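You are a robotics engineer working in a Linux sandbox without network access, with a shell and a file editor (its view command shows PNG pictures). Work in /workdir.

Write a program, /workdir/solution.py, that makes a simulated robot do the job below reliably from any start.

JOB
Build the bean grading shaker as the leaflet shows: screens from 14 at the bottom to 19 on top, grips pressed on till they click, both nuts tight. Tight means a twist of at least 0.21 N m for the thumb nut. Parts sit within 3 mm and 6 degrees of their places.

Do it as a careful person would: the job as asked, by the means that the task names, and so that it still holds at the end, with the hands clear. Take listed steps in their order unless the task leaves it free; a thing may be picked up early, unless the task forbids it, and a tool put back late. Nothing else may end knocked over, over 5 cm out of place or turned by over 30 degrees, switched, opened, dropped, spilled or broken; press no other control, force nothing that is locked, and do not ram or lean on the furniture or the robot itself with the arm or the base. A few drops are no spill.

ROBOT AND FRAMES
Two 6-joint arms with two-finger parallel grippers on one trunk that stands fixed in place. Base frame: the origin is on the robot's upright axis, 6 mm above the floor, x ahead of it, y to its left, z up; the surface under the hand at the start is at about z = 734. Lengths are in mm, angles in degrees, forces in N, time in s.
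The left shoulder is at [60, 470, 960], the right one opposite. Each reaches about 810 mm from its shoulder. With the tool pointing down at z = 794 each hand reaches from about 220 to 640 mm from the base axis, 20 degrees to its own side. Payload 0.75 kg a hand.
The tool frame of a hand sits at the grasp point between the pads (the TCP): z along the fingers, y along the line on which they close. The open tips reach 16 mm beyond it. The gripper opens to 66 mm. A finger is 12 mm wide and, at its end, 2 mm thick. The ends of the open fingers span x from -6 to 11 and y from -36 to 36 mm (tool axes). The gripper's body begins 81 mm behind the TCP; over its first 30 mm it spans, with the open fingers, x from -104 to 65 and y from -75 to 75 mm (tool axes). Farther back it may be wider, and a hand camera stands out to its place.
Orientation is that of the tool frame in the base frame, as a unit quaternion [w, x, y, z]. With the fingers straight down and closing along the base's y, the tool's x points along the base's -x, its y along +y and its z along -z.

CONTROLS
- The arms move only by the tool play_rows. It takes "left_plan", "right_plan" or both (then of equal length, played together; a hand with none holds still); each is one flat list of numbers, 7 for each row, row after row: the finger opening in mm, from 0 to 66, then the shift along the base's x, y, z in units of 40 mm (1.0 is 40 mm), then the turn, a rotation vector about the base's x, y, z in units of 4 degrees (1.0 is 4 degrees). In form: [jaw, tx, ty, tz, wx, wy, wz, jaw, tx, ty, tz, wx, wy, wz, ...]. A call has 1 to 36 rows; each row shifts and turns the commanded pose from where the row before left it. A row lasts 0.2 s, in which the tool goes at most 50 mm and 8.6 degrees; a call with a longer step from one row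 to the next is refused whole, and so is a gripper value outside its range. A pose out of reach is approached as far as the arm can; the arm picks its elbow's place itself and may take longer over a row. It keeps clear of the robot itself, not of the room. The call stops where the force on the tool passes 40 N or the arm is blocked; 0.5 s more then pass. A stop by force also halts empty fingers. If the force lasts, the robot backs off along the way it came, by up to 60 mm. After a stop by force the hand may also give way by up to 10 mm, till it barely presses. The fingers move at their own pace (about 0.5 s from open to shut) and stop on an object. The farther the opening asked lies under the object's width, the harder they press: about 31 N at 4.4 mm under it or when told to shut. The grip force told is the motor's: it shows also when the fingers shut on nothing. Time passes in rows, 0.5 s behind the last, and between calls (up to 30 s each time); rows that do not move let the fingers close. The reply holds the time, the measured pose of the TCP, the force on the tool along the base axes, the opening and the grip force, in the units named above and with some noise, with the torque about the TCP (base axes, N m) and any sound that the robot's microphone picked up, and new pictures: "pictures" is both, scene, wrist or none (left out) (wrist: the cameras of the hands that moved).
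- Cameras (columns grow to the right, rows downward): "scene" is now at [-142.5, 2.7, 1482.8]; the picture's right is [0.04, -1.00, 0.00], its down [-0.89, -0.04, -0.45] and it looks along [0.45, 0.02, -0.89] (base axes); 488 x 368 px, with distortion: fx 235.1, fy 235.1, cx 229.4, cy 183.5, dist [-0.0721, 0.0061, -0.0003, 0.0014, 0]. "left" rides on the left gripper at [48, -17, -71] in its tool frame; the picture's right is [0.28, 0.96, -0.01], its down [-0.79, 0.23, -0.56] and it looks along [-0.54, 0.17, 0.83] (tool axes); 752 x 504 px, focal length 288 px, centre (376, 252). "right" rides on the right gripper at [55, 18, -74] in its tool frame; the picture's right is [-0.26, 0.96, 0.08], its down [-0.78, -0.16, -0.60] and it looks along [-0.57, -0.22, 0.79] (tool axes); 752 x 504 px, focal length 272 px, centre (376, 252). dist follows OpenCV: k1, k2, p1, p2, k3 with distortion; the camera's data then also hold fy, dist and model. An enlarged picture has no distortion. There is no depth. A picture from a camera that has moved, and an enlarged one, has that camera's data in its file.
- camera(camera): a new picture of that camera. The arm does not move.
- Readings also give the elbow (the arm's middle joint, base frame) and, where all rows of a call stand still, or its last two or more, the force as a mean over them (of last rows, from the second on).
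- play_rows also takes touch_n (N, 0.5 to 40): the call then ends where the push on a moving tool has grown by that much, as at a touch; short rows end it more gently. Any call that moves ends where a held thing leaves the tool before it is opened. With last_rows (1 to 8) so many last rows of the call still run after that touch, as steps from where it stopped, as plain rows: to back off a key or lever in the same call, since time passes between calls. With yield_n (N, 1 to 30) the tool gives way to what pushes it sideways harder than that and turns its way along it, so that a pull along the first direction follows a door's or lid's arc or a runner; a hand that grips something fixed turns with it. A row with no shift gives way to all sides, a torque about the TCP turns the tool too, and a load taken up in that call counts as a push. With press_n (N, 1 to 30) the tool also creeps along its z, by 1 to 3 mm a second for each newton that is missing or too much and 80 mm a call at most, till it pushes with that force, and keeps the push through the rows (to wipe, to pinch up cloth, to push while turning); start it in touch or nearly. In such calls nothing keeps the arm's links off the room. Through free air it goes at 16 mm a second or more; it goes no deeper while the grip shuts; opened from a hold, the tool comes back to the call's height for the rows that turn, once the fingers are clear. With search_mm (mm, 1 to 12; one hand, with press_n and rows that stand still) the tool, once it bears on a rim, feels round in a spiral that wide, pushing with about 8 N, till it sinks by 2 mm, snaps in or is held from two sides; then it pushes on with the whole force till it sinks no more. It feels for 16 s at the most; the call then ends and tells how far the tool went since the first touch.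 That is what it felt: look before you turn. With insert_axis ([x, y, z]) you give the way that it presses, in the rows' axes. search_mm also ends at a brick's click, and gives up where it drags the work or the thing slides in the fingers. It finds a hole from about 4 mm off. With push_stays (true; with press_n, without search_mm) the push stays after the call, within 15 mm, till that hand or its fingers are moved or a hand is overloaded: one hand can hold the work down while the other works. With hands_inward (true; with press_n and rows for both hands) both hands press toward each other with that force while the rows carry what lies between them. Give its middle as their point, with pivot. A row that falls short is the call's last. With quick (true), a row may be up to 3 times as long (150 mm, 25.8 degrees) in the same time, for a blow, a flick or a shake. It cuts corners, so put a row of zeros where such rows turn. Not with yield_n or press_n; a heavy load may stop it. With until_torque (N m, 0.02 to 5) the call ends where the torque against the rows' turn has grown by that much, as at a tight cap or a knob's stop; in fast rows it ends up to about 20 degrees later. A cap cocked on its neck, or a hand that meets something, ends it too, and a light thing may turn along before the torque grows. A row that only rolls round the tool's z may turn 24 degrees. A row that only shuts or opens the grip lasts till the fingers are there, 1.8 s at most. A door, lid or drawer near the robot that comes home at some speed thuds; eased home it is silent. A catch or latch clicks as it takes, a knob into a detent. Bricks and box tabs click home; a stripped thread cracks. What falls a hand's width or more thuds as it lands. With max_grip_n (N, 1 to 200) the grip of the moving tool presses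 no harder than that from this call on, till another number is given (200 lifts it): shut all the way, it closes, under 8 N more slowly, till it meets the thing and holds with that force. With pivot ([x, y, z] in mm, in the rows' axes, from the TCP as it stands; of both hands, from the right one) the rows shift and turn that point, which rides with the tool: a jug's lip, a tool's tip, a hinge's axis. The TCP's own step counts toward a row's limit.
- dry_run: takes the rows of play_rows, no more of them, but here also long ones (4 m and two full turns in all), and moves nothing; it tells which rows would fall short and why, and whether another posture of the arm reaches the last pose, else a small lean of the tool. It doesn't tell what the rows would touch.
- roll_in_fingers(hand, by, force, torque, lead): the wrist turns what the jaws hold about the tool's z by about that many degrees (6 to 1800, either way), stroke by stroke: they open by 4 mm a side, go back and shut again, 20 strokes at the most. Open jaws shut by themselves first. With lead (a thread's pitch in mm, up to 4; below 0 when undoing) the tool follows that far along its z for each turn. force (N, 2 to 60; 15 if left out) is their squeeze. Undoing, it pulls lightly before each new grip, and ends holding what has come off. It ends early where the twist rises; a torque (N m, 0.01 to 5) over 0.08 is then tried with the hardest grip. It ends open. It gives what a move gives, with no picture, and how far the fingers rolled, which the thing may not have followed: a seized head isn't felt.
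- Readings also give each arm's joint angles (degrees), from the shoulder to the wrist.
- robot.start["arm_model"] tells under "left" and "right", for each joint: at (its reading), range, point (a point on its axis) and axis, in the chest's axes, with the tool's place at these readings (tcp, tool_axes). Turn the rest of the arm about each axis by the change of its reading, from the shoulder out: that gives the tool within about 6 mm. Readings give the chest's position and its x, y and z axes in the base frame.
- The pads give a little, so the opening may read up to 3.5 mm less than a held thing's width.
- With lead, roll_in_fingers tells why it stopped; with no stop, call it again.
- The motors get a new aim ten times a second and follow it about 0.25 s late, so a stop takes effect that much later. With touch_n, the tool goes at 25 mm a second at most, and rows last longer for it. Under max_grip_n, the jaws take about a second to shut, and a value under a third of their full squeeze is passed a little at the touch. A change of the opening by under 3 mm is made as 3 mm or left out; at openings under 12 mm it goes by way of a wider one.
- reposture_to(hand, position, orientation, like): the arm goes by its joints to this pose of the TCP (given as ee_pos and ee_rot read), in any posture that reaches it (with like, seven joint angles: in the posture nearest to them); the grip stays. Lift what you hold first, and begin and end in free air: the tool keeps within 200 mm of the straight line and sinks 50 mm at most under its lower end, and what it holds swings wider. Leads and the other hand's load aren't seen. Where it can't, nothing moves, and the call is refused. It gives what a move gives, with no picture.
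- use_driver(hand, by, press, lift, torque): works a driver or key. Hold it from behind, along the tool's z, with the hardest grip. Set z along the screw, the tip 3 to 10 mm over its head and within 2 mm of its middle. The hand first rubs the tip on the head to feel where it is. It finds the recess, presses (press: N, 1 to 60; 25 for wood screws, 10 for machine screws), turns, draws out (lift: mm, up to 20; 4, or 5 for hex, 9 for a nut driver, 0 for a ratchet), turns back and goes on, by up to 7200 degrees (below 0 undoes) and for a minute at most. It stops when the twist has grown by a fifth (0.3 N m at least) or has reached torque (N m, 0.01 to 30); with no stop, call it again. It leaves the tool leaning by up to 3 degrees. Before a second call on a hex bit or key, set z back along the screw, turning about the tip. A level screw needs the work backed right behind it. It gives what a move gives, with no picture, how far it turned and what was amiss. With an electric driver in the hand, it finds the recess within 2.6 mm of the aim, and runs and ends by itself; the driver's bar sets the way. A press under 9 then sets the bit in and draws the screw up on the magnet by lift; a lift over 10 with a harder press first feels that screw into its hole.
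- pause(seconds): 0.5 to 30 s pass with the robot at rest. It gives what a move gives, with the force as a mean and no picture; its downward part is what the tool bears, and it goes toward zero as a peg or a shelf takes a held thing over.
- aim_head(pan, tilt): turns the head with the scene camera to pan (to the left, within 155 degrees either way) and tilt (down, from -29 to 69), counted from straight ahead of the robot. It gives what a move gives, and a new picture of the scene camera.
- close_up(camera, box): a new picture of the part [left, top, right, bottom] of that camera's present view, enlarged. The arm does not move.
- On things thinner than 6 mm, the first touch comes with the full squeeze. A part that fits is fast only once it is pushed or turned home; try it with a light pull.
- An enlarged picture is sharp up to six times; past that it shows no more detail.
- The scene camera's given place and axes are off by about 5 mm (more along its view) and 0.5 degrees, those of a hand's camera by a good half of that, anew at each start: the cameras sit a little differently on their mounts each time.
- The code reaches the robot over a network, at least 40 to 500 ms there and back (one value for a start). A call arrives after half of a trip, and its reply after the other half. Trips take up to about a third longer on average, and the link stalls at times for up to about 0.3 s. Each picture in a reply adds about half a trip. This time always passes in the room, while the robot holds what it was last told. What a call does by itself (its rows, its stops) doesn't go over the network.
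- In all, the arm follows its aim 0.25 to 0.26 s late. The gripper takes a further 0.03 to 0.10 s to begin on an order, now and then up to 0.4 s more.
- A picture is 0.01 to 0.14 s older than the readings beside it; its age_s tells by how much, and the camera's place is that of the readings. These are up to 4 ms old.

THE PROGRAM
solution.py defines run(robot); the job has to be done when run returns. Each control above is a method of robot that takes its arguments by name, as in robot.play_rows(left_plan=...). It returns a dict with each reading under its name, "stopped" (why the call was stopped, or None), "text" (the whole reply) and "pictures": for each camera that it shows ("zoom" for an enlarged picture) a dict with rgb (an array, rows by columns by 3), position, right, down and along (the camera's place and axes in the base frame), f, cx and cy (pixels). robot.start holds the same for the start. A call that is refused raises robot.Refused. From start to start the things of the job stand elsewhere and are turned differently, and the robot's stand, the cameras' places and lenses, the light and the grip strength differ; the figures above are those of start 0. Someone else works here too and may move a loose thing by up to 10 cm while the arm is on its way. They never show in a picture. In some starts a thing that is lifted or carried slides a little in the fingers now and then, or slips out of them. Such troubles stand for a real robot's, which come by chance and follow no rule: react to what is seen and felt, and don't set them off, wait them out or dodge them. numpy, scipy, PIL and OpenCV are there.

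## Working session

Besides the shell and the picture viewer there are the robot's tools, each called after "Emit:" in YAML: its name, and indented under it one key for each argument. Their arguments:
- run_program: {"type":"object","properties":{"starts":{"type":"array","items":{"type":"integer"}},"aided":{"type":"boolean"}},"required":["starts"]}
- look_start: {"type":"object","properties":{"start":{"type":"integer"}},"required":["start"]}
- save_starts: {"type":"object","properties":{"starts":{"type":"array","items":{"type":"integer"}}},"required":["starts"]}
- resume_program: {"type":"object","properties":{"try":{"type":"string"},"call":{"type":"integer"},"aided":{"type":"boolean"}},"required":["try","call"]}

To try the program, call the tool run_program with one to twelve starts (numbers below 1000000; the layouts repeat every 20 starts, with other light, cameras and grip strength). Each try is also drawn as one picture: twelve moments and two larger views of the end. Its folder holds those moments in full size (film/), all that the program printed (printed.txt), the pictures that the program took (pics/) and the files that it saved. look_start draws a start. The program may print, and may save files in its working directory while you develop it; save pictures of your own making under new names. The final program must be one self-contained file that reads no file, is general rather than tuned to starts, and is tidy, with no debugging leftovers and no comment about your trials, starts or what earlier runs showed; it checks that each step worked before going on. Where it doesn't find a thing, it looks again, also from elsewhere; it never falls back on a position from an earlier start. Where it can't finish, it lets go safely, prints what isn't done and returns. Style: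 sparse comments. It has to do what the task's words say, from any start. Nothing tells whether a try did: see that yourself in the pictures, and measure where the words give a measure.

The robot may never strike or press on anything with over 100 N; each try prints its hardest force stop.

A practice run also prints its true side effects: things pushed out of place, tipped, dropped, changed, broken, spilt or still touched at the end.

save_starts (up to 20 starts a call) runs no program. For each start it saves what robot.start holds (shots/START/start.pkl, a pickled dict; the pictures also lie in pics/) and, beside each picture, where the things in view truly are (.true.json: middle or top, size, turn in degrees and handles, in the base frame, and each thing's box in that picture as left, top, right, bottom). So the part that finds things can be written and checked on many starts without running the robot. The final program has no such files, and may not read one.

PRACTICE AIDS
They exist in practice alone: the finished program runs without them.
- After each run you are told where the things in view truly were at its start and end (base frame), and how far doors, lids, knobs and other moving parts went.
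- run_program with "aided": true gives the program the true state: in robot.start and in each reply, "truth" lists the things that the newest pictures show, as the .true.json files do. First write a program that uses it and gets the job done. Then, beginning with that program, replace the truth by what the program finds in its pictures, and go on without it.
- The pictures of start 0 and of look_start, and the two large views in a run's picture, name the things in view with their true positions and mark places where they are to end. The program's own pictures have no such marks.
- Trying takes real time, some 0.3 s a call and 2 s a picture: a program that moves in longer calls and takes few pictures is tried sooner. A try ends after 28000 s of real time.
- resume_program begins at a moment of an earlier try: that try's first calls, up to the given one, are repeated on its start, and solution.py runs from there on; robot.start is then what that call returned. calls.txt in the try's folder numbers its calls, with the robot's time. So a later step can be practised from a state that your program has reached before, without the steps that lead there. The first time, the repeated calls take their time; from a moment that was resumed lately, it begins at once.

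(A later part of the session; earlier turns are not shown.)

```bash
cd /workdir && wc -l src/*.py && cat src/h_job.py
```

```text
  119 src/a_kin.py
  337 src/b_vision.py
  134 src/c_parts.py
  218 src/d_arm.py
  155 src/e_find.py
  183 src/f_cell.py
  306 src/g_plan.py
  342 src/h_job.py
 1794 total


# ---------------------------------------------------------------- the job

LOOKOUTS = [((340, 230, 1085), 50, 25, -45), ((400, 330, 890), 40, 5, 70), ((520, 300, 900), 70, 30, 40),
            ((300, 250, 880), 60, -5, -30), ((380, 260, 860), 45, 42, 0), ((420, 250, 1060), 40, 35, 130)]
FASTENED = ('grip', 'nut')
TIGHT = .21  # N m; a stop on torque counts only what lies beyond the friction of the joints


class Job(Planner):
    def park(self, but=None):
        for arm in self.arms:
            if self.head is None:
                home = arm.solve(arm.home)
                arm.follow([arm.q - rad([0, 13, 0, 0, 0, 0]), home - rad([0, 4, 0, 0, 0, 0]), home])
            elif arm is not but and not arm.parked:
                self.travel(arm, arm.home)

    def reach(self, arm, T, jaw):
        self.park(arm)
        arm.jaw = jaw
        self.travel(arm, T)

    def survey(self):
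        """Finds the parts, and learns the errors of both arms from their cameras."""
        self.park()
        for pan, tilt in ((0, 50), (-7, 53), (3, 48)):
            self.aim_head(pan, tilt)
            self.parts, self.base, view = [], None, self.overview()
            self.gauge(view)
            self.recognise(view, KIT + KIT)
            if len(self.parts) == len(KIT):
                break
        if self.base is None:
            raise Trouble('the base was not found')
        self.clutter, self.uneven = clutter(view, self.parts)
        for arm in self.arms:
            self.register(arm, self.hand_view(arm).freeze(), 9, 3)
            for (x, y, z), yaw, lean, roll in LOOKOUTS:
                R = rz(rad(-yaw * arm.sign)) @ ry(-rad(lean)) @ rz(rad(-roll * arm.sign)) @ DOWN
                T = pose([x, self.base.p[1] + y * arm.sign, z], R)
                if cheapest(arm, [[T]], 66, self.obstacles(arm))[0] < 3:
                    with suppress(Trouble):
                        self.travel(arm, T)
                        self.register(arm, self.hand_view(arm).freeze(), *((5, 1.5) if arm.sightings else (9, 3)))
            self.park()
        self.adjust(view)
        self.recognise(view, KIT, True)
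        self.clutter, self.uneven = clutter(view, self.parts, [seen for arm in self.arms for _, seen, _ in arm.sightings])
        self.first, self.seats = (view, [p.middle for p in self.parts]), seats_on(self.base)

    def loose(self, seat):
        """The part for a seat; where the head does not see one, the hands look behind and beside the shaker."""
        away = unit((self.base.p - self.head.p) * [1, 1, 0])
        spots = self.base.p + np.array([130 * away, 250 * away, -110 * away, 250 * Y, -250 * Y])
        for spot, arm in product(spots, self.arms):
            found = [p for p in self.parts if p.name == seat.name and all(s.part is not p for s in self.seats)]
            if found:
                return min(found, key=lambda p: (not seat.near(p), p.p[1] * np.sign(seat.local[0, 3])))
            turned = [rz(rad(yaw)) @ ry(rad(lean)) @ DOWN for yaw in range(0, 360, 20) for lean in (-35, -20, 20, 35)]
            options = [[pose(spot - R @ [-20, 0, 200], R)] for R in turned]
            i = cheapest(arm, options, 66, self.obstacles(arm), None, 3)[1]
            if i is not None:
                self.reach(arm, options[i][0], 66)
                self.recognise(self.hand_view(arm), KIT, True)
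        raise Trouble(f'the {seat.name} was not found')

    def pick(self, arm, part, G):
        way, lean = self.way_out(part), 4 * (part.kind == 'bar')
        room = clearance(arm, arm.solve(part.T @ G), part.width + PLAY, self.obstacles(arm, part))[1]
        jaw = part.width + PLAY + np.clip(room - PLAY / 2, 0, 10)
        self.reach(arm, shifted(part.T @ G, way[0]), jaw)
        for shift in (way[-1], 30 * Z):
            arm.settle(shifted(part.T @ G, shift), 3)
            if (self.measure(arm, part, [4, 4, lean], [lean, lean, 8]) < .8
                    and self.measure(arm, part, 5, 6, (2 * part.radius + 110,), False) < .65):
                raise Trouble(f'the {part.name} is not where it was')
        T = part.T @ G
        T = shifted(T, max(0, TABLE + 2 - apply(T, TIPS)[:, 2].min()) * Z)
        arm.settle(shifted(T, 28 * Z), 2 if room > 10 else 1)
        if not arm.lower(T, 16, 5, 6):
            raise Trouble(f'the way to the {part.name} is blocked')
        arm.settle(T, 1.2, 3)
        arm.grip(0, part.squeeze)
        if not arm.has(part):
            arm.grip(jaw)
            raise Trouble(f'the {part.name} is not between the fingers')
        part.attach(arm.tool)
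        arm.held = part
        arm.leave(way[::-1])
        self.check_hold(arm)

    def check_hold(self, arm, spans=(), learn=True):
        """Finds how the part lies in the fingers now."""
        part, local = arm.held, arm.held.local
        if self.measure(arm, part, 3, [5, 5, 3], spans, learn) < .65:
            part.local = local
            if self.measure(arm, part, 6, 10, (2 * part.radius + 110,), False) < .5:
                part.local = local
                raise Trouble(f'the {part.name} has shifted in the hand')

    def let_go(self, arm, way):
        part, arm.held = arm.held, None
        part.attach(None)
        arm.grip(part.width + 14)
        arm.leave(way[::-1])

    def lay_down(self, arm, T):
        part = arm.held
        G, rest = inv(part.local), part.T
        part.T = T
        H = self.picking(arm, part, G)[1]
        part.T = rest
        if H is None:
            raise Trouble(f'the {part.name} cannot be laid down there')
        self.travel(arm, shifted(T @ H, HOVER * Z))
        with suppress(Trouble):
            self.check_hold(arm)
        T = T @ H @ inv(G)
        arm.settle(shifted(T, 14 * Z) @ inv(part.local), 2)
        arm.lower(T @ inv(part.local), 6, -1.5)
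        self.let_go(arm, [HOVER * Z])
        part.T = T

    def insert(self, arm, part, seat):
        yaw = self.placing(arm, part, inv(part.local), seat)[1]
        if yaw is None:
            raise Trouble(f'the {part.name} cannot be brought to its place as it is held')

        def goal(shift, turn=0):
            return shifted(seat.over(0, yaw - turn), shift) @ inv(part.local)

        way, below = seat.approach(part), self.seats[self.seats.index(seat) - 1]
        mouth = .7 * below.offset(below.part) if part.kind in ('screen', 'lid') else 0
        spans = (2 * part.radius + 110,) + (70,) * (part.kind in ('nut', 'buffer'))
        self.travel(arm, goal(way[0]))
        self.check_hold(arm, spans[:1])
        arm.follow(arm.line(goal(way[-1])), 15)
        started = False
        for attempt in range(9):
            if not started:
                # The cameras are least sure along the head's line of sight, so later tries zigzag that way.
                aim = mouth + .35 * attempt * (-1) ** attempt * X + self.rng.normal() * .08 * attempt * Y
                turn = self.rng.normal() * rad(.1) * attempt
                arm.settle(goal(aim + (seat.depth + 7) * Z, turn), 1.5)
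                self.check_hold(arm, spans)
                arm.settle(goal(aim + (seat.depth + 3) * Z, turn), .7)
            start, end = min(seat.depth, seat.height(part)) - 5, seat.depth - 8 if part.kind == 'nut' else -3
            arm.lower(goal(aim, turn), start, end, 7 if started else 4)
            self.check_hold(arm, spans, False)
            if seat.bears(part) and seat.height(part) < (12 if part.kind in FASTENED else 3):
                break
            started = seat.bears(part) and not started
        else:
            raise Trouble(f'the {part.name} does not go on')
        if part.radius > 20 and norm(seat.offset(part)) > 1.2:
            arm.follow(arm.line(shifted(arm.tool.T, -seat.offset(part) - Z)), 5, False)
        if part.kind == 'nut':
            path = [arm.solve(goal(seat.height(part) * Z, turn), -3) for turn in rad(np.arange(10, 51, 10))]
            with suppress(Trouble):
                arm.follow(path, 25, False, 3)
        self.let_go(arm, [d + 12 * Z for d in way] if part.radius > 20 else [38 * Z])

    def press(self, grip, seat):
        """Presses on a grip with the shut fingers, harder and harder, till it clicks."""
        _, arm, G = self.touching(grip, seat, pokes(grip))
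        if arm is None:
            raise Trouble('the grip cannot be reached')
        self.reach(arm, seat.over(25) @ G, 0)
        arm.settle(seat.over(12) @ G, 2)
        if self.measure(arm, grip, [1, 1, 3], [2, 2, 0], (140,)) < .5:
            raise Trouble('the grip is not on its pin')
        T = seat.over(max(0, seat.height(grip) - 1)) @ G
        arm.settle(shifted(T, 6 * Z), 1.5)
        sunk = 0
        for push in (0, 5, 10, 15, 20, 24, 28, 32):
            arm.follow(arm.line(shifted(T, -sunk * Z)), 5, False, push)
            sunk = max(0, T[2, 3] - arm.tool.p[2])
            if self.clicked() or sunk > 9:
                break
        arm.leave([35 * Z])

    def clicked(self):
        return any(sound in arm.heard for arm in self.arms for sound in ('snap', 'click'))

    def screw(self, nut, seat):
        """Runs a nut down stroke by stroke till it resists, then tightens it in short strokes."""
        arm, G, yaws = self.sweep(nut, seat)
        jaw, stopped, resisted = nut.width + 13, '', 0

        def at(yaw, up=0.0):
            return seat.over(np.clip(nut.p[2] - seat.p[2], -2, seat.depth) + up, yaw)

        self.reach(arm, at(yaws[0], 30) @ G, jaw)
        self.measure(arm, nut, [.5, .5, 2], [1, 1, 0], (130,))
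        for _ in range(8 + int(rad(3600) / (yaws[0] - yaws[-1] + .1))):
            arm.settle(at(yaws[0]) @ G, 1.5)
            nut.T = at(0)
            if self.measure(arm, nut, [.3, .3, 1], [.5, .5, 0], learn=False) < .5:
                raise Trouble('the thumb nut is not on its rod')
            arm.settle(at(yaws[0]) @ G, 1, 2)
            arm.grip(0)
            if not arm.has(nut):
                raise Trouble('the thumb nut is not between the fingers')
            seat.caught |= seat.height(nut) < 3
            seated = bool(stopped) and seat.caught
            stopped = arm.stroke([at(yaw, -.3) @ G for yaw in yaws[1:4 if seated else None]], TIGHT if seated else .05, jaw)
            resisted += (1 + seated) * (seat.caught and 'torque' in stopped)
            if resisted >= 5:
                seat.done = True
                break
        arm.leave([35 * Z])

    def slide_shaker(self, shift):
        ways = [(*self.touching(seat.part, seat, holds(seat.part)), seat) for seat in self.seats[:2] if seat.done]
        _, arm, G, seat = min(ways, key=lambda way: way[0] - (way[3].p - self.base.p) @ shift / 4000, default=[None] * 4)
        if arm is None:
            raise Trouble('the shaker is in the way and cannot be moved')
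        self.reach(arm, seat.over(45) @ G, seat.part.width + 14)
        self.measure(arm, seat.part, 0, 0, (200,))
        arm.settle(seat.over(20) @ G, 2)
        arm.settle(seat.T @ G, 1.5)
        arm.grip(0)
        start = arm.tool.p
        if arm.has(seat.part):
            arm.follow(within_reach([arm.q] + arm.line(shifted(arm.tool.T, shift))), 4, False)
        arm.grip(seat.part.width + 14)
        self.base.T = shifted(self.base.T, (arm.tool.p - start) * [1, 1, 0])
        arm.leave([45 * Z])
        self.park()
        self.follow_base(self.overview())

    def bring(self, part, seat, attempt):
        cost, arm, G = self.plan(part, seat, attempt)
        relay = self.relay(part, seat, min(cost, 30) - 2.5) if cost > 5 + attempt / 2 else None
        if relay:
            self.pick(relay[0], part, relay[1])
            self.lay_down(relay[0], relay[2])
            self.measure(relay[0], part, [6, 6, 0], [0, 0, 12])
            cost, arm, G = self.plan(part, seat)
        if arm is None:
            self.slide_shaker(self.freeing(part, seat))
            cost, arm, G = self.plan(part, seat)
        if arm is None:
            raise Trouble(f'the {part.name} cannot be reached')
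        self.pick(arm, part, G)
        self.insert(arm, part, seat)

    def withdraw(self):
        """Lays down what is still held and brings both hands clear."""
        for arm in self.arms:
            part = arm.held
            if part and arm.has(part) and not any(seat.bears(part) for seat in self.seats):
                arm.leave(self.way_out(part)[::-1])
                for T in sorted(self.free_places(part, 80), key=lambda T: gap(T, part.T)[0]):
                    if arm.held and arm.has(part):
                        with suppress(Trouble):
                            self.lay_down(arm, T)
            elif part:
                part.attach(None)
                arm.held = None
            if not arm.held and not arm.parked:
                arm.grip(max(arm.jaw, arm.width + 14 * (arm.jaw == 0)))
                arm.leave([35 * Z])
        self.park()

    def sits(self, part, seat):
        """Whether the head sees the part home in its seat."""
        if not seat.near(part):
            return False
        mm = 2.5 if part.radius > 20 else .6
        part.T = seat.over(np.clip(part.p[2] - seat.p[2], 0, seat.depth))
        view = self.enlarge(part.middle, 2 * part.points[:, 0].max() + 110)
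        self.locate([view], part, [mm, mm, 2 + seat.depth / 5], [2.5, 2.5, 0])
        highest = seat.depth if part.kind in FASTENED else 3.5 if part.radius > 20 else 2.4
        if not self.shows(view, part) or seat.height(part) > highest:
            return False
        if part.radius > 20:
            part.T = seat.T
            self.locate([view], part, [mm, mm, 0], 0)
        return norm(seat.offset(part)) < 2.6

    def judge(self, part, seat):
        part.attach(self.base)
        if part.kind == 'grip' and self.clicked():
            part.T, seat.caught, seat.done = seat.T, True, True
        seat.part = part if seat.caught or self.sits(part, seat) else None
        if not seat.part:
            part.attach(None)
        elif part.kind not in FASTENED:
            seat.done = True

    def mount(self, seat):
        fault = 'it does not sit right'
        for arm in self.arms:
            arm.heard = ''
        for attempt in range(8):
            part = seat.part
            try:
                if not part:
                    part = self.loose(seat)
                    self.bring(part, seat, attempt)
                    part.attach(self.base)
                if part.kind == 'grip' and not self.clicked():
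                    self.press(part, seat)
                if part.kind == 'nut':
                    self.screw(part, seat)
                self.park()
            except (Trouble, self.robot.Refused, ValueError) as trouble:
                fault = trouble
                self.get_clear()
            view = self.overview()
            self.follow_base(view)
            if part:
                self.judge(part, seat)
            self.review(view)
            if seat.done:
                return
        raise Trouble(f'the {seat.name} could not be mounted: {fault}')

    def get_clear(self):
        for _ in range(3):
            with suppress(Trouble):
                self.withdraw()
                if not any(arm.held for arm in self.arms):
                    return
        raise Trouble('the hands could not be brought clear')


def run(robot):
    job = Job(robot)
    try:
        job.survey()
        for seat in job.seats:
            job.mount(seat)
        print('The shaker is built.')
    except (Trouble, robot.Refused, ValueError) as trouble:
        with suppress(Trouble, robot.Refused, ValueError):
            job.get_clear()
        missing = ', '.join(seat.name for seat in job.seats if not seat.done) or 'all parts'
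        print(f'Stopped: {trouble}. Not mounted: {missing}.')
```

```bash
cd /workdir && cat src/g_plan.py src/d_arm.py
```

```text
# ---------------------------------------------------------------- planning

PAD, TIPS = np.array([2.5, 0, 10]), np.array([(-5, 0, 16), (11, 0, 16)])
HOVER, PLAY = 55, 9


class Seat(Frame):
    """Where a part belongs on the base, and how far it slides on before it gets there."""

    def __init__(self, base, name, x, z, top):
        super().__init__(pose(np.array([x, 0, z]) * base.scale), base, name=name)
        self.depth, self.part = (top - z) * base.scale, None
        self.caught = self.done = False

    def over(self, height, yaw=0.0):
        return self.T @ pose(height * Z, rz(yaw))

    def offset(self, part):
        return (part.p - self.p) * [1, 1, 0]

    def height(self, part):
        """How far the highest point of the part's foot is over the seat."""
        T = inv(self.T) @ part.T
        return T[2, 3] + np.hypot(T[2, 0] * part.points[:, 0].max(), T[2, 1] * part.radius) * .8

    def near(self, part):
        return self.name == part.name and norm(self.offset(part)) < 25 and part.p[2] > self.p[2] - 6

    def bears(self, part):
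        return self.near(part) and norm(self.offset(part)) < 3.5 and self.height(part) < self.depth - 2.5

    def approach(self, part):
        """Shifts from the seat that lead in: drums come from the front, between the rods."""
        if part.radius < 20:
            return [(self.depth + 32) * Z, (self.depth + 12) * Z]
        up = max(self.depth + 17, TABLE + 55 - self.p[2]) * Z
        return [up + 8 * Z - 85 * self.T[:3, 1], up - 35 * self.T[:3, 1], up]


def hold(kind, lean, offset=np.zeros(3)):
    R = ry(-rad(lean)) @ DOWN
    lowest = R[2] @ PAD - 9 if kind == 'grip' else (TIPS @ R[2]).min()
    if kind in ('screen', 'pan'):
        offset = offset + 6 * R[0, 2] * X + np.interp(abs(lean), [0, 24, 40, 56], [1, 4.5, 7.5, 10.5]) * Z
    return pose(offset - R @ PAD * [1, 1, 0] + (HOLDS[kind][1] - lowest) * Z, R)


def holds(part):
    """Tool poses in the part's frame, before any turn about its axis, each with its cost."""
    offsets = {'bar': np.outer([0, 20, -20, 38, -38], X)}.get(part.kind, [0 * X])
    if part.kind in ('screen', 'pan'):
        offsets = [side * (RIM - WALL / 2) * part.scale * Y for side in (1, -1)]
    tilt = deg(np.arccos(part.T[2, 2].clip(-1, 1)))
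    found = [((.6 * lean ** 2 + .4 * (abs(lean) - tilt) ** 2) / 2000 + abs(offset[0]) / 40, hold(part.kind, lean, offset))
             for lean in [*range(-136, 137, 8), -44, 44, 52, 60] for offset in offsets if abs(abs(lean) - tilt) < 66]
    return sorted(found, key=lambda item: item[0])


def pokes(part):
    """Tool poses with the shut fingertips on the part's top, each with its cost."""
    leans = [(lean, ry(-rad(lean)) @ DOWN) for lean in (0, 20, -20, 32, -32, 44, -44, 52, -52, 60)]
    return [(lean ** 2 / 1000, pose(part.height * Z - R @ [4 + 5 * np.sign(lean), 0, 16], R)) for lean, R in leans]


def turns(part):
    return rad([0, 180] if part.kind == 'bar' else np.arange(0, 360, 10))


def awkward(q):
    if q is None:
        return np.inf
    room = np.minimum((q - Q_MIN) / rad([20, 20, 48, 55, 25, 25]), (Q_MAX - q) / rad([20, 18, 20, 55, 25, 25]))
    return (1 - room).clip(0) ** 2 @ [3, 3, 8, 3, 3, 2]


def body_room(arm, q):
    """How far the hand stays from the robot's deck and from the feet of its arms."""
    x, y, z = apply(forward(arm.side, q), arm.corners).T
    r = np.hypot(x - 60, np.abs(y) - 470)
    return np.min(np.maximum([x - 175, r - 130, r - 100], [z - 865, z - 900, z - 1100]))


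def clearance(arm, q, jaw, points, load=None, floor=TABLE):
    """The least room round the hand, and round the fingers and their load, up to 40 mm."""
    T = arm.place(q)
    solids = [(T, s, 0) for s in arm.tool.shapes] + [(forearm_pose(T, q), s, 0) for s in arm.forearm.shapes]
    solids += [(shifted(T, sign * jaw / 2 * T[:3, 1]), f.shapes[0], 1) for f, sign in zip(arm.fingers, (-1, 1))]
    solids += [(T @ load[0], load[1], 1)] if load else []
    middles = np.array([apply(A, s.middle) for A, s, _ in solids])
    near = cdist(middles, points) < [[s.reach + 40] for _, s, _ in solids]
    room = [min(40, 3 * body_room(arm, q) - 5), 40]
    for (A, s, fine), close in zip(solids, near):
        if close.any():
            room[fine] = min(room[fine], s.distance((points[close] - A[:3, 3]) @ A[:3, :3]).min())
        if floor > TABLE or not fine:
            room[fine] = min(room[fine], (s.corners @ A[2, :3]).min() + A[2, 3] - floor)
    return room


def cheapest(arm, options, jaw, points, load=None, limit=np.inf):
    """Of several lists of tool poses, the cost and the number of the one that is easiest to go through."""
    best = (limit, None)
    first = [awkward(arm.solve(poses[-1])) for poses in options]
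    for i in np.argsort(first):
        if first[i] >= best[0]:
            break
        strain = crowding = 0
        for T in reversed(options[i]):
            q = arm.solve(T)
            strain = max(strain, awkward(q))
            if strain + crowding >= best[0]:
                break
            body, fine = clearance(arm, q, jaw, points, load)
            crowding = max(crowding, (max(0, 26 - min(body, 2.2 * fine)) / 9) ** 2 if body > 4 and fine > -1 else np.inf)
        if strain + crowding < best[0]:
            best = (strain + crowding, i)
    return best


class Planner(Cell):
    def obstacles(self, arm, *ignored):
        clouds = [apply(p.T, p.points) for p in self.parts if p not in ignored and p is not arm.held]
        return np.vstack(clouds + [self.clutter])

    def way_out(self, part):
        """Shifts that lead to a part where it lies, on the table or on the base."""
        for seat in self.seats:
            if seat.near(part):
                return [d + 20 * Z for d in seat.approach(part)]
        return [HOVER * Z]

    def picking(self, arm, part, G, limit=np.inf):
        """The cost of the best way to take hold like G, and G turned accordingly."""
        turned = [pose(R=rz(a)) @ G for a in turns(part)]
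        if abs(part.T[2, 2]) < .7:
            level = np.arctan2(part.T[2, 1], part.T[2, 0]) + np.arctan2(G[0, 1], G[1, 1])
            turned = [pose(R=rz(level + a)) @ G for a in (0, np.pi)]
        options = [[shifted(part.T @ H, d) for d in [*self.way_out(part), 0]] for H in turned]
        cost, i = cheapest(arm, options, part.width + PLAY, self.obstacles(arm, part), None, limit)
        return (np.inf, None) if i is None else (cost, turned[i])

    def placing(self, arm, part, G, seat, limit=np.inf):
        """The cost of the best way to the seat for a part held like G, and the part's yaw there."""
        beneath = [s.part for s in self.seats if s.part and abs(s.local[0, 3]) < 1]
        points = self.obstacles(arm, part, *beneath)
        points = points[(points[:, 2] > seat.p[2] + 12) | (self.base.footing(points) > 25)]
        bores = apply(seat.T, [-ROD_X * X * self.scale, ROD_X * X * self.scale] if part.kind == 'bar' else [0 * X])
        load = None if part.radius < 20 else (inv(G), part.hull)
        if part.kind != 'bar':
            points = points[cdist(points[:, :2], bores[:, :2]).min(1) > 8]
        twists = rad([0, 50] if part.kind == 'nut' else [0])
        options = [[shifted(seat.over(0, yaw) @ G, d) for d in seat.approach(part)]
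                   + [seat.over(0, yaw - a) @ G for a in twists] for yaw in turns(part)]
        cost, i = cheapest(arm, options, part.width + 12, points, load, limit)
        return (np.inf, None) if i is None else (cost, turns(part)[i])

    def plan(self, part, seat, variety=0):
        """The cost, the arm and the hold that bring a part to its seat best."""
        best = (np.inf, None, None)
        for (cost, G), arm in product(holds(part), self.arms):
            cost += self.rng.uniform(0, variety)
            pick, H = self.picking(arm, part, G, (best[0] - cost) / .6)
            if H is not None:
                cost += .6 * pick
                cost += self.placing(arm, part, G, seat, best[0] - cost)[0]
                best = min(best, (cost, arm, H), key=lambda item: item[0])
        return best

    def touching(self, part, seat, options):
        """The cost, the arm and the best of the given tool poses at a part on its seat, in the seat's frame."""
        best = (np.inf, None, None)
        for (cost, G), arm in product(options, self.arms):
            strain, yaw = self.placing(arm, part, G, seat, best[0] - cost)
            if yaw is not None:
                best = (cost + strain, arm, pose(R=rz(yaw)) @ G)
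        return best

    def freeing(self, part, seat):
        """A lengthwise shift of the shaker after which a part behind it can be reached."""
        first, shaker = self.base.T, self.shaker()
        points = np.vstack([self.uneven, self.obstacles(self.arms[0], *shaker)])
        points = points[self.base.footing(points) > 0]
        for shift in np.outer([45, -45, 90, -90], first[:3, 0]):
            self.base.T = shifted(first, shift)
            helps = np.sum(self.base.footing(points) < 0) < 12 and self.plan(part, seat)[1]
            self.base.T = first
            if helps:
                return shift
        raise Trouble(f'the {part.name} cannot be reached')

    def sweep(self, nut, seat):
        """The arm, the hold and the clockwise run of yaws with which a nut on its rod is best turned."""
        points = self.obstacles(self.arms[0], nut)
        points, runs = points[norm((points - seat.p)[:, :2], axis=1) > 13], []
        for arm, lean in product(self.arms, (0, 16, 24, 32, 40, 48, -32, -48)):
            G, yaws, last = hold('nut', lean), [], None
            for yaw in rad(np.arange(720, 0, -10)):
                T = seat.over(4, yaw) @ G
                q = arm.solve(T) if cheapest(arm, [[T]], nut.width + 14, points)[0] < 2.5 else None
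                yaws = yaws[-15:] + [yaw] if q is not None and last is not None and norm(q - last) < 1 else [yaw]
                runs.append((len(yaws) - abs(lean) / 5 - awkward(q), arm, G, yaws))
                last = q
        return max(runs, key=lambda run: run[0])[1:]

    def free_places(self, part, count):
        """Some poses in which the part could be laid on bare table."""
        spots = self.rng.permutation(table_spots(14))
        rests = [part.resting(84 * (part.kind == 'grip'), yaw) for yaw in self.rng.uniform(0, 360, 40)]
        poses = [shifted(rests[i % 40], spot) for i, spot in enumerate(spots)]
        free = np.ones(len(spots), bool)
        for x in np.array([-1, 0, 1]) * (part.points[:, 0].max() - part.radius):
            P = spots + x * np.array(poses)[:, :3, 0]
            gaps = [p.footing(P) - 6 for p in self.parts if p is not part] + [KDTree(self.uneven).query(P)[0]]
            free &= np.min(gaps, 0) > max(part.radius, 25) + 14
        return [poses[i] for i in np.flatnonzero(free)[:count]]

    def relay(self, part, seat, limit):
        """The arm, the hold and the free place by way of which a part gets to its seat at less than the given cost."""
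        def few(costs):
            ranked = sorted(costs, key=lambda item: item[0])
            return [item for arm in self.arms for item in [c for c in ranked if c[1] is arm and c[0] < limit][:5]]

        def easiest(ways, limit):
            best = (np.inf, None, None)
            for cost, arm, G in ways:
                cost += .6 * self.picking(arm, part, G, (min(limit, best[0]) - cost) / .6)[0]
                best = min(best, (cost, arm, G), key=lambda item: item[0])
            return best

        start, best = part.T, None
        firsts = [(arm, self.picking(arm, part, G)) for (_, G), arm in product(holds(part), self.arms)]
        firsts = few([(.6 * cost + 1.5 * (1 + (start @ G)[2, 2]), arm, G) for arm, (cost, G) in firsts if G is not None])
        places = self.free_places(part, (220 if part.kind in ('grip', 'bar') else 35) * (3 if limit > 15 else 1))
        part.T = part.resting(84 * (part.kind == 'grip'), 0)
        lasts = few([(cost + self.placing(arm, part, G, seat)[0], arm, G)
                     for (cost, G), arm in product(holds(part), self.arms)])
        for part.T in places:
            cost = easiest(lasts, limit)[0] + gap(start, part.T)[0] / 400
            first, arm, G = easiest(firsts, limit - cost)
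            if cost + first < limit:
                limit, best = cost + first, (arm, G, part.T)
        part.T = start
        return best

    def route(self, arm, goal):
        """Joint waypoints that lead round everything on the table."""
        points, load = self.obstacles(arm), arm.held and (arm.held.local, arm.held.hull)
        lever = np.array([520, 480, 380, 170, 220, 130])

        def room(q):
            return min(clearance(arm, q, max(arm.jaw, arm.width), points, load, TABLE + 25))

        ends = [(q, room(q) - 3) for q in (arm.q, goal)]

        def clear(q):
            return room(q) >= min(22, *[least + .12 * norm((q - end) * lever) for end, least in ends])

        def passable(a, b):
            steps = np.linspace(a, b, int(norm((b - a) * lever) / 22) + 3)[1:-1]
            return all(clear(q) for q in self.rng.permutation(steps))

        if passable(arm.q, goal):
            return [goal]
        exits = [arm.solve(shifted(T, length * unit(way))) for T in (arm.place(arm.q), arm.place(goal))
                 for way in (Z, -X, arm.sign * Y, -T[:3, 2], arm.sign * Y - X) for length in (50, 120, 240)]
        exits = [q for q in exits if q is not None and clear(q)]
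        for count in (120, 400, 800):
            samples = arm.q + self.rng.uniform(-.3, 1.3, (count, 1)).clip(0, 1) * (goal - arm.q)
            samples += self.rng.normal(size=(count, 6)) * self.rng.uniform(.3, 1.2, (count, 1)) * rad(22)
            free = exits + [q for q in samples if allowed(q, 6) and room(q) > 24]
            nodes = np.array([arm.q, goal] + [q for q in free if min(chain(arm.side, q)[1][0], arm.place(q)[0, 3]) > 190])
            length, tested = cdist(nodes * lever, nodes * lever) + 60, set()
            for _ in range(700):
                total, before = dijkstra(length, indices=1, return_predecessors=True)
                if total[0] > 1e5:
                    break
                path = [0]
                while path[-1] != 1:
                    path.append(before[path[-1]])
                for i, j in zip(path, path[1:]):
                    if (i, j) not in tested and not passable(nodes[i], nodes[j]):
                        length[i, j] = length[j, i] = 1e6
                        break
                    tested.add((i, j))
                else:
                    return list(nodes[path[1:]])
        raise Trouble(f'the {arm.side} arm finds no free way')

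    def travel(self, arm, T):
        arm.trim = np.eye(4)
        goal = arm.solve(T, 0)
        if goal is None:
            raise Trouble('a pose is out of reach')
        arm.follow(self.route(arm, goal), 22 if arm.held else 32)


def seats_on(base):
    """The places of all parts, in the order of the leaflet."""
    stack = [row[1] for row in KIT[:7]] + ['lid']
    rows = [('grip', x, BOARD + .8, PIN_TOP) for x in (-PIN_X, PIN_X)]
    rows += [(name, 0, 17.4 + 27 * level, 25 + 27 * level) for level, name in enumerate(stack)]
    rows += [('clamp bar', 0, ROD_STEP, ROD_TOP)]
    rows += [(name, x, z, ROD_TOP) for name, z in (('buffer', 251.6), ('thumb nut', 267.1)) for x in (-ROD_X, ROD_X)]
    return [Seat(base, *row) for row in rows]


# ---------------------------------------------------------------- one arm

# Spread of the joint offsets, the sag, the camera's mount and the shoulder's place against the work.
ERROR_SPREAD = np.r_[rad([.8, 1, 1, 2.2, 2.5, 2.5]), rad([.01, .3, .5, 2, 2, 2]), 3, 3, 3, rad([.3, .3, .3]),
                     8, 8, 10, rad([.3, .3, .6])]
STIFFNESS = 1000 * np.array([43, 265, 227, 35, 37, 10.])
WORK = pose([450, 0, 800])


def camera_pose(picture):
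    U, _, V = np.linalg.svd(np.array([picture['right'], picture['down'], picture['along']]).T)
    return pose(picture['position'], U @ V)


def read_pose(reply, side):
    return pose(reply[side + '_ee_pos'], Rotation.from_quat(np.roll(reply[side + '_ee_rot'], -1)).as_matrix())


def twist(x):
    return pose(x[:3], rot(x[3:6]))


def own_weight(side, q):
    elbow, wrist, T, axes = chain(side, q)
    S = SHOULDER[side]
    levers = np.array([.3 * S + .7 * elbow, (elbow + wrist) / 2, apply(T, [-8, 0, -115])])[:, None] \
        - [S, S, elbow, wrist, wrist, wrist]
    masses = np.array([[.8] * 2 + [0] * 4, [.75] * 3 + [0] * 3, [.9] * 6])
    return 9.81e-3 * np.sum(masses * (levers[..., 0] * axes[:, 1] - levers[..., 1] * axes[:, 0]), 0)


def friction_band(side, q):
    """How far the command has to lead each joint to move it backward (first row) or forward."""
    load = own_weight(side, q)
    middle = -load * [0, .185, .1, 1.2, .3, 0]
    half = [.13, .32, .4, .1, .13, .2] + np.abs(load) * [0, .088, 0, 0, 0, 0]
    return rad([middle - half, middle + half])


def forearm_pose(tool, q):
    return pose(apply(tool, -HAND * Z), rz(q[0]) @ ry(q[1] + q[2] + np.pi))


def within_reach(path):
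    return list(takewhile(lambda q: q is not None, path))


class Trouble(Exception):
    pass


class Arm:
    def __init__(self, robot, side):
        self.robot, self.side, self.sign = robot, side, 1 if side == 'left' else -1
        self.mount = inv(read_pose(robot.start, side)) @ camera_pose(robot.start['pictures'][side])
        self.tool = Frame(np.eye(4), None, hand_body(self.mount))
        self.fingers = [Frame(np.eye(4), self.tool, [finger(sign)]) for sign in (-1, 1)]
        self.camera = Frame(self.mount, self.tool)
        self.error, self.sightings, self.trim = np.zeros(24), [], np.eye(4)
        self.forearm = Frame(np.eye(4), None, [prism(42, (0, 115)), prism(28, (115, FORE))])
        self.links = [self.tool, self.forearm, *self.fingers]
        self.jaw, self.held, self.bias, self.heard = 66.0, None, np.zeros(6), ''
        self.corners = np.vstack([s.corners for link in (self.tool, *self.fingers) for s in link.shapes])
        self.home = pose([330, 470 * self.sign, 1080], rz(rad(-65 * self.sign)) @ DOWN)
        self.aim = None
        self.read(robot.start)

    @property
    def parked(self):
        return gap(self.home, self.tool.T)[0] < 45

    def sync(self):
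        """Makes the commanded pose the measured one."""
        self.aim = read_pose(self.reply, self.side)
        position, orientation, like = (self.reply[self.side + key] for key in ('_ee_pos', '_ee_rot', '_joint angles'))
        with suppress(self.robot.Refused):
            self.read(self.robot.reposture_to(hand=self.side, position=position, orientation=orientation, like=like))

    def read(self, reply):
        self.reply = reply
        self.heard += str(reply.get('heard') or '')
        self.q = inverse(self.side, read_pose(reply, self.side), None)
        self.width = reply[self.side + '_gripper_width']
        self.force, self.moment = (np.array(reply[self.side + key]) for key in ('_ft_force', '_moment'))
        self.tool.T = self.place(self.q)
        self.forearm.T = forearm_pose(self.tool.T, self.q)
        for frame, sign in zip(self.fingers, (-1, 1)):
            frame.local = pose(sign * Y * self.width / 2)

    def modelled(self, q):
        e = self.error
        return WORK @ twist(e[18:]) @ inv(WORK) @ forward(self.side, q + e[:6] + e[6:12] * own_weight(self.side, q))

    def place(self, q):
        """Where the tool truly is at these joint readings."""
        return self.trim @ self.modelled(q)

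    def solve(self, T, margin=4):
        """The joint readings at which the tool truly is at T, or None."""
        e = self.error
        q = inverse(self.side, WORK @ inv(self.trim @ WORK @ twist(e[18:])) @ T, margin - 5)
        if q is None:
            return None
        q = q - e[:6]
        q = q - e[6:12] * own_weight(self.side, q - e[6:12] * own_weight(self.side, q))
        return q if allowed(q, margin) else None

    def calibrate(self):
        """Fits the error model to the camera poses seen so far; returns the misfit."""
        for _ in range(5):
            H, b = np.diag(ERROR_SPREAD ** -2), -self.error / ERROR_SPREAD ** 2
            misfit = -b @ self.error
            for age, (q, seen, covariance) in enumerate(reversed(self.sightings)):
                T = self.modelled(q)
                C = T @ self.mount @ twist(self.error[12:])
                miss = inv(C) @ seen.T
                miss = np.r_[miss[:3, 3], rotvec(miss)]
                J = carry(C, T) @ jacobian(self.side, q + self.error[:6])
                J = np.hstack([J, J * own_weight(self.side, q), np.eye(6), carry(C, WORK)])
                weight = np.linalg.inv(covariance + np.diag([.7] * 3 + [rad(.17)] * 3) ** 2 * (1 + age / 20))
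                size = miss @ weight @ miss
                weight /= 1 + size / 20 if self.error.any() else 1
                H, b, misfit = H + J.T @ weight @ J, b + J.T @ weight @ miss, misfit + 20 * np.log1p(size / 20)
            self.error = self.error + np.linalg.solve(H, b)
        self.camera.local, self.trim = self.mount @ twist(self.error[12:]), np.eye(4)
        self.tool.T = self.place(self.q)
        return misfit

    def rows(self, poses):
        rows = []
        for T in poses:
            mm, degrees = gap(T, self.aim)
            n = int(max(mm / 48, degrees / 8.3)) + 1
            shift = np.round((T[:3, 3] - self.aim[:3, 3]) / n, 1)
            turn = np.round(deg(rotvec(T[:3, :3] @ self.aim[:3, :3].T)) / n, 2)
            rows += [[self.jaw, *shift / 40, *turn / 4]] * n
            self.aim = pose(self.aim[:3, 3] + n * shift, rot(n * rad(turn)) @ self.aim[:3, :3])
        return rows

    def play(self, rows, **options):
        for i in range(0, len(rows), 36):
            plan = {self.side + '_plan': [float(v) for row in rows[i:i + 36] for v in row]}
            self.read(self.robot.play_rows(**plan, **options))
            fault = self.reply['stopped'] or ('out of reach' in self.reply['text'] and f'the {self.side} arm fell short')
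            if fault:
                self.aim = None
                raise Trouble(fault)

    def follow(self, path, pace=25, free=True, push=0, **options):
        """Moves through joint waypoints, leading each joint by its friction band and by a downward push in N."""
        if any(q is None for q in path):
            raise Trouble('a pose is out of reach')
        if self.aim is None:
            self.sync()
        steps = [self.q]
        for goal in path:
            move = jacobian(self.side, (steps[-1] + goal) / 2) @ (goal - steps[-1])
            length = max(norm(move[:3]), 4.5 * deg(norm(move[3:])))
            steps += list(np.linspace(steps[-1], goal, int(length / pace) + 2)[1:])
        for _ in range(int(np.log2(1 + min(length, pace) / 6))):
            steps.insert(-1, (steps[-2] + steps[-1]) / 2)
        poses = []
        for a, b in zip(steps, steps[1:]):
            way = np.sign(b - a) * (np.abs(b - a) > rad([.02, .02, .03, .08, .08, .15]))
            band = friction_band(self.side, b)
            lead = np.select([way < 0, way > 0], band, band.mean(0)) - push * jacobian(self.side, b)[2] / STIFFNESS
            poses.append(forward(self.side, b + self.bias + lead))
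        self.play(self.rows(poses + poses[-1:]), **options)
        if free:
            self.bias = (self.bias + .35 * (steps[-1] - self.q).clip(-rad(.6), rad(.6))).clip(-rad(3), rad(3))

    def line(self, T, step=15):
        start = self.tool.T
        mm, degrees = gap(start, T)
        n = int(max(mm, 3 * degrees) / step) + 1
        return [self.solve(blend(start, T, (k + 1) / n), -3) for k in range(n)]

    def settle(self, T, within=1.0, tries=4):
        """Goes straight to T and corrects till the readings agree."""
        for _ in range(tries):
            if norm((T[:3, 3] - self.tool.p) * [1, 1, .4]) < within and gap(T, self.tool.T)[1] < .4 + .5 * within:
                break
            self.follow(self.line(T), 15)

    def lower(self, T, start, end, slack=4):
        """Goes down from `start` to `end` mm over T in short steps; returns whether the tool kept up."""
        for height in [*np.arange(start, end + 1, -9), end]:
            self.follow(self.line(shifted(T, height * Z)), 5, False)
            if self.tool.p[2] - T[2, 3] > height + slack:
                return False
        return True

    def leave(self, shifts):
        """Goes through these shifts from where the tool is, as far as the arm reaches."""
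        T = self.tool.T
        for shift in shifts:
            path = within_reach(self.line(shifted(T, shift)))
            if path:
                self.follow(path, 15)

    def grip(self, opening, squeeze=200):
        self.jaw = float(np.clip(opening, 0, 66))
        self.play([[self.jaw, 0, 0, 0, 0, 0, 0]] * (2 if squeeze > 30 else 10), max_grip_n=squeeze)

    def stroke(self, poses, torque, opening):
        """Turns what it grips till that torque resists, lets go and turns back; returns why the turn stopped."""
        path = within_reach([self.q] + [self.solve(T, -3) for T in poses])
        with suppress(Trouble):
            self.follow(path, 25, False, 2, until_torque=torque)
        stopped, reached = self.reply['stopped'] or '', np.argmin(norm(np.array(path) - self.q, axis=1))
        self.grip(opening)
        self.follow(path[reached::-1], 36)
        return stopped

    def has(self, part):
        return self.jaw == 0 and max(.7, part.width - 4.5) < self.width < part.width + 3
```

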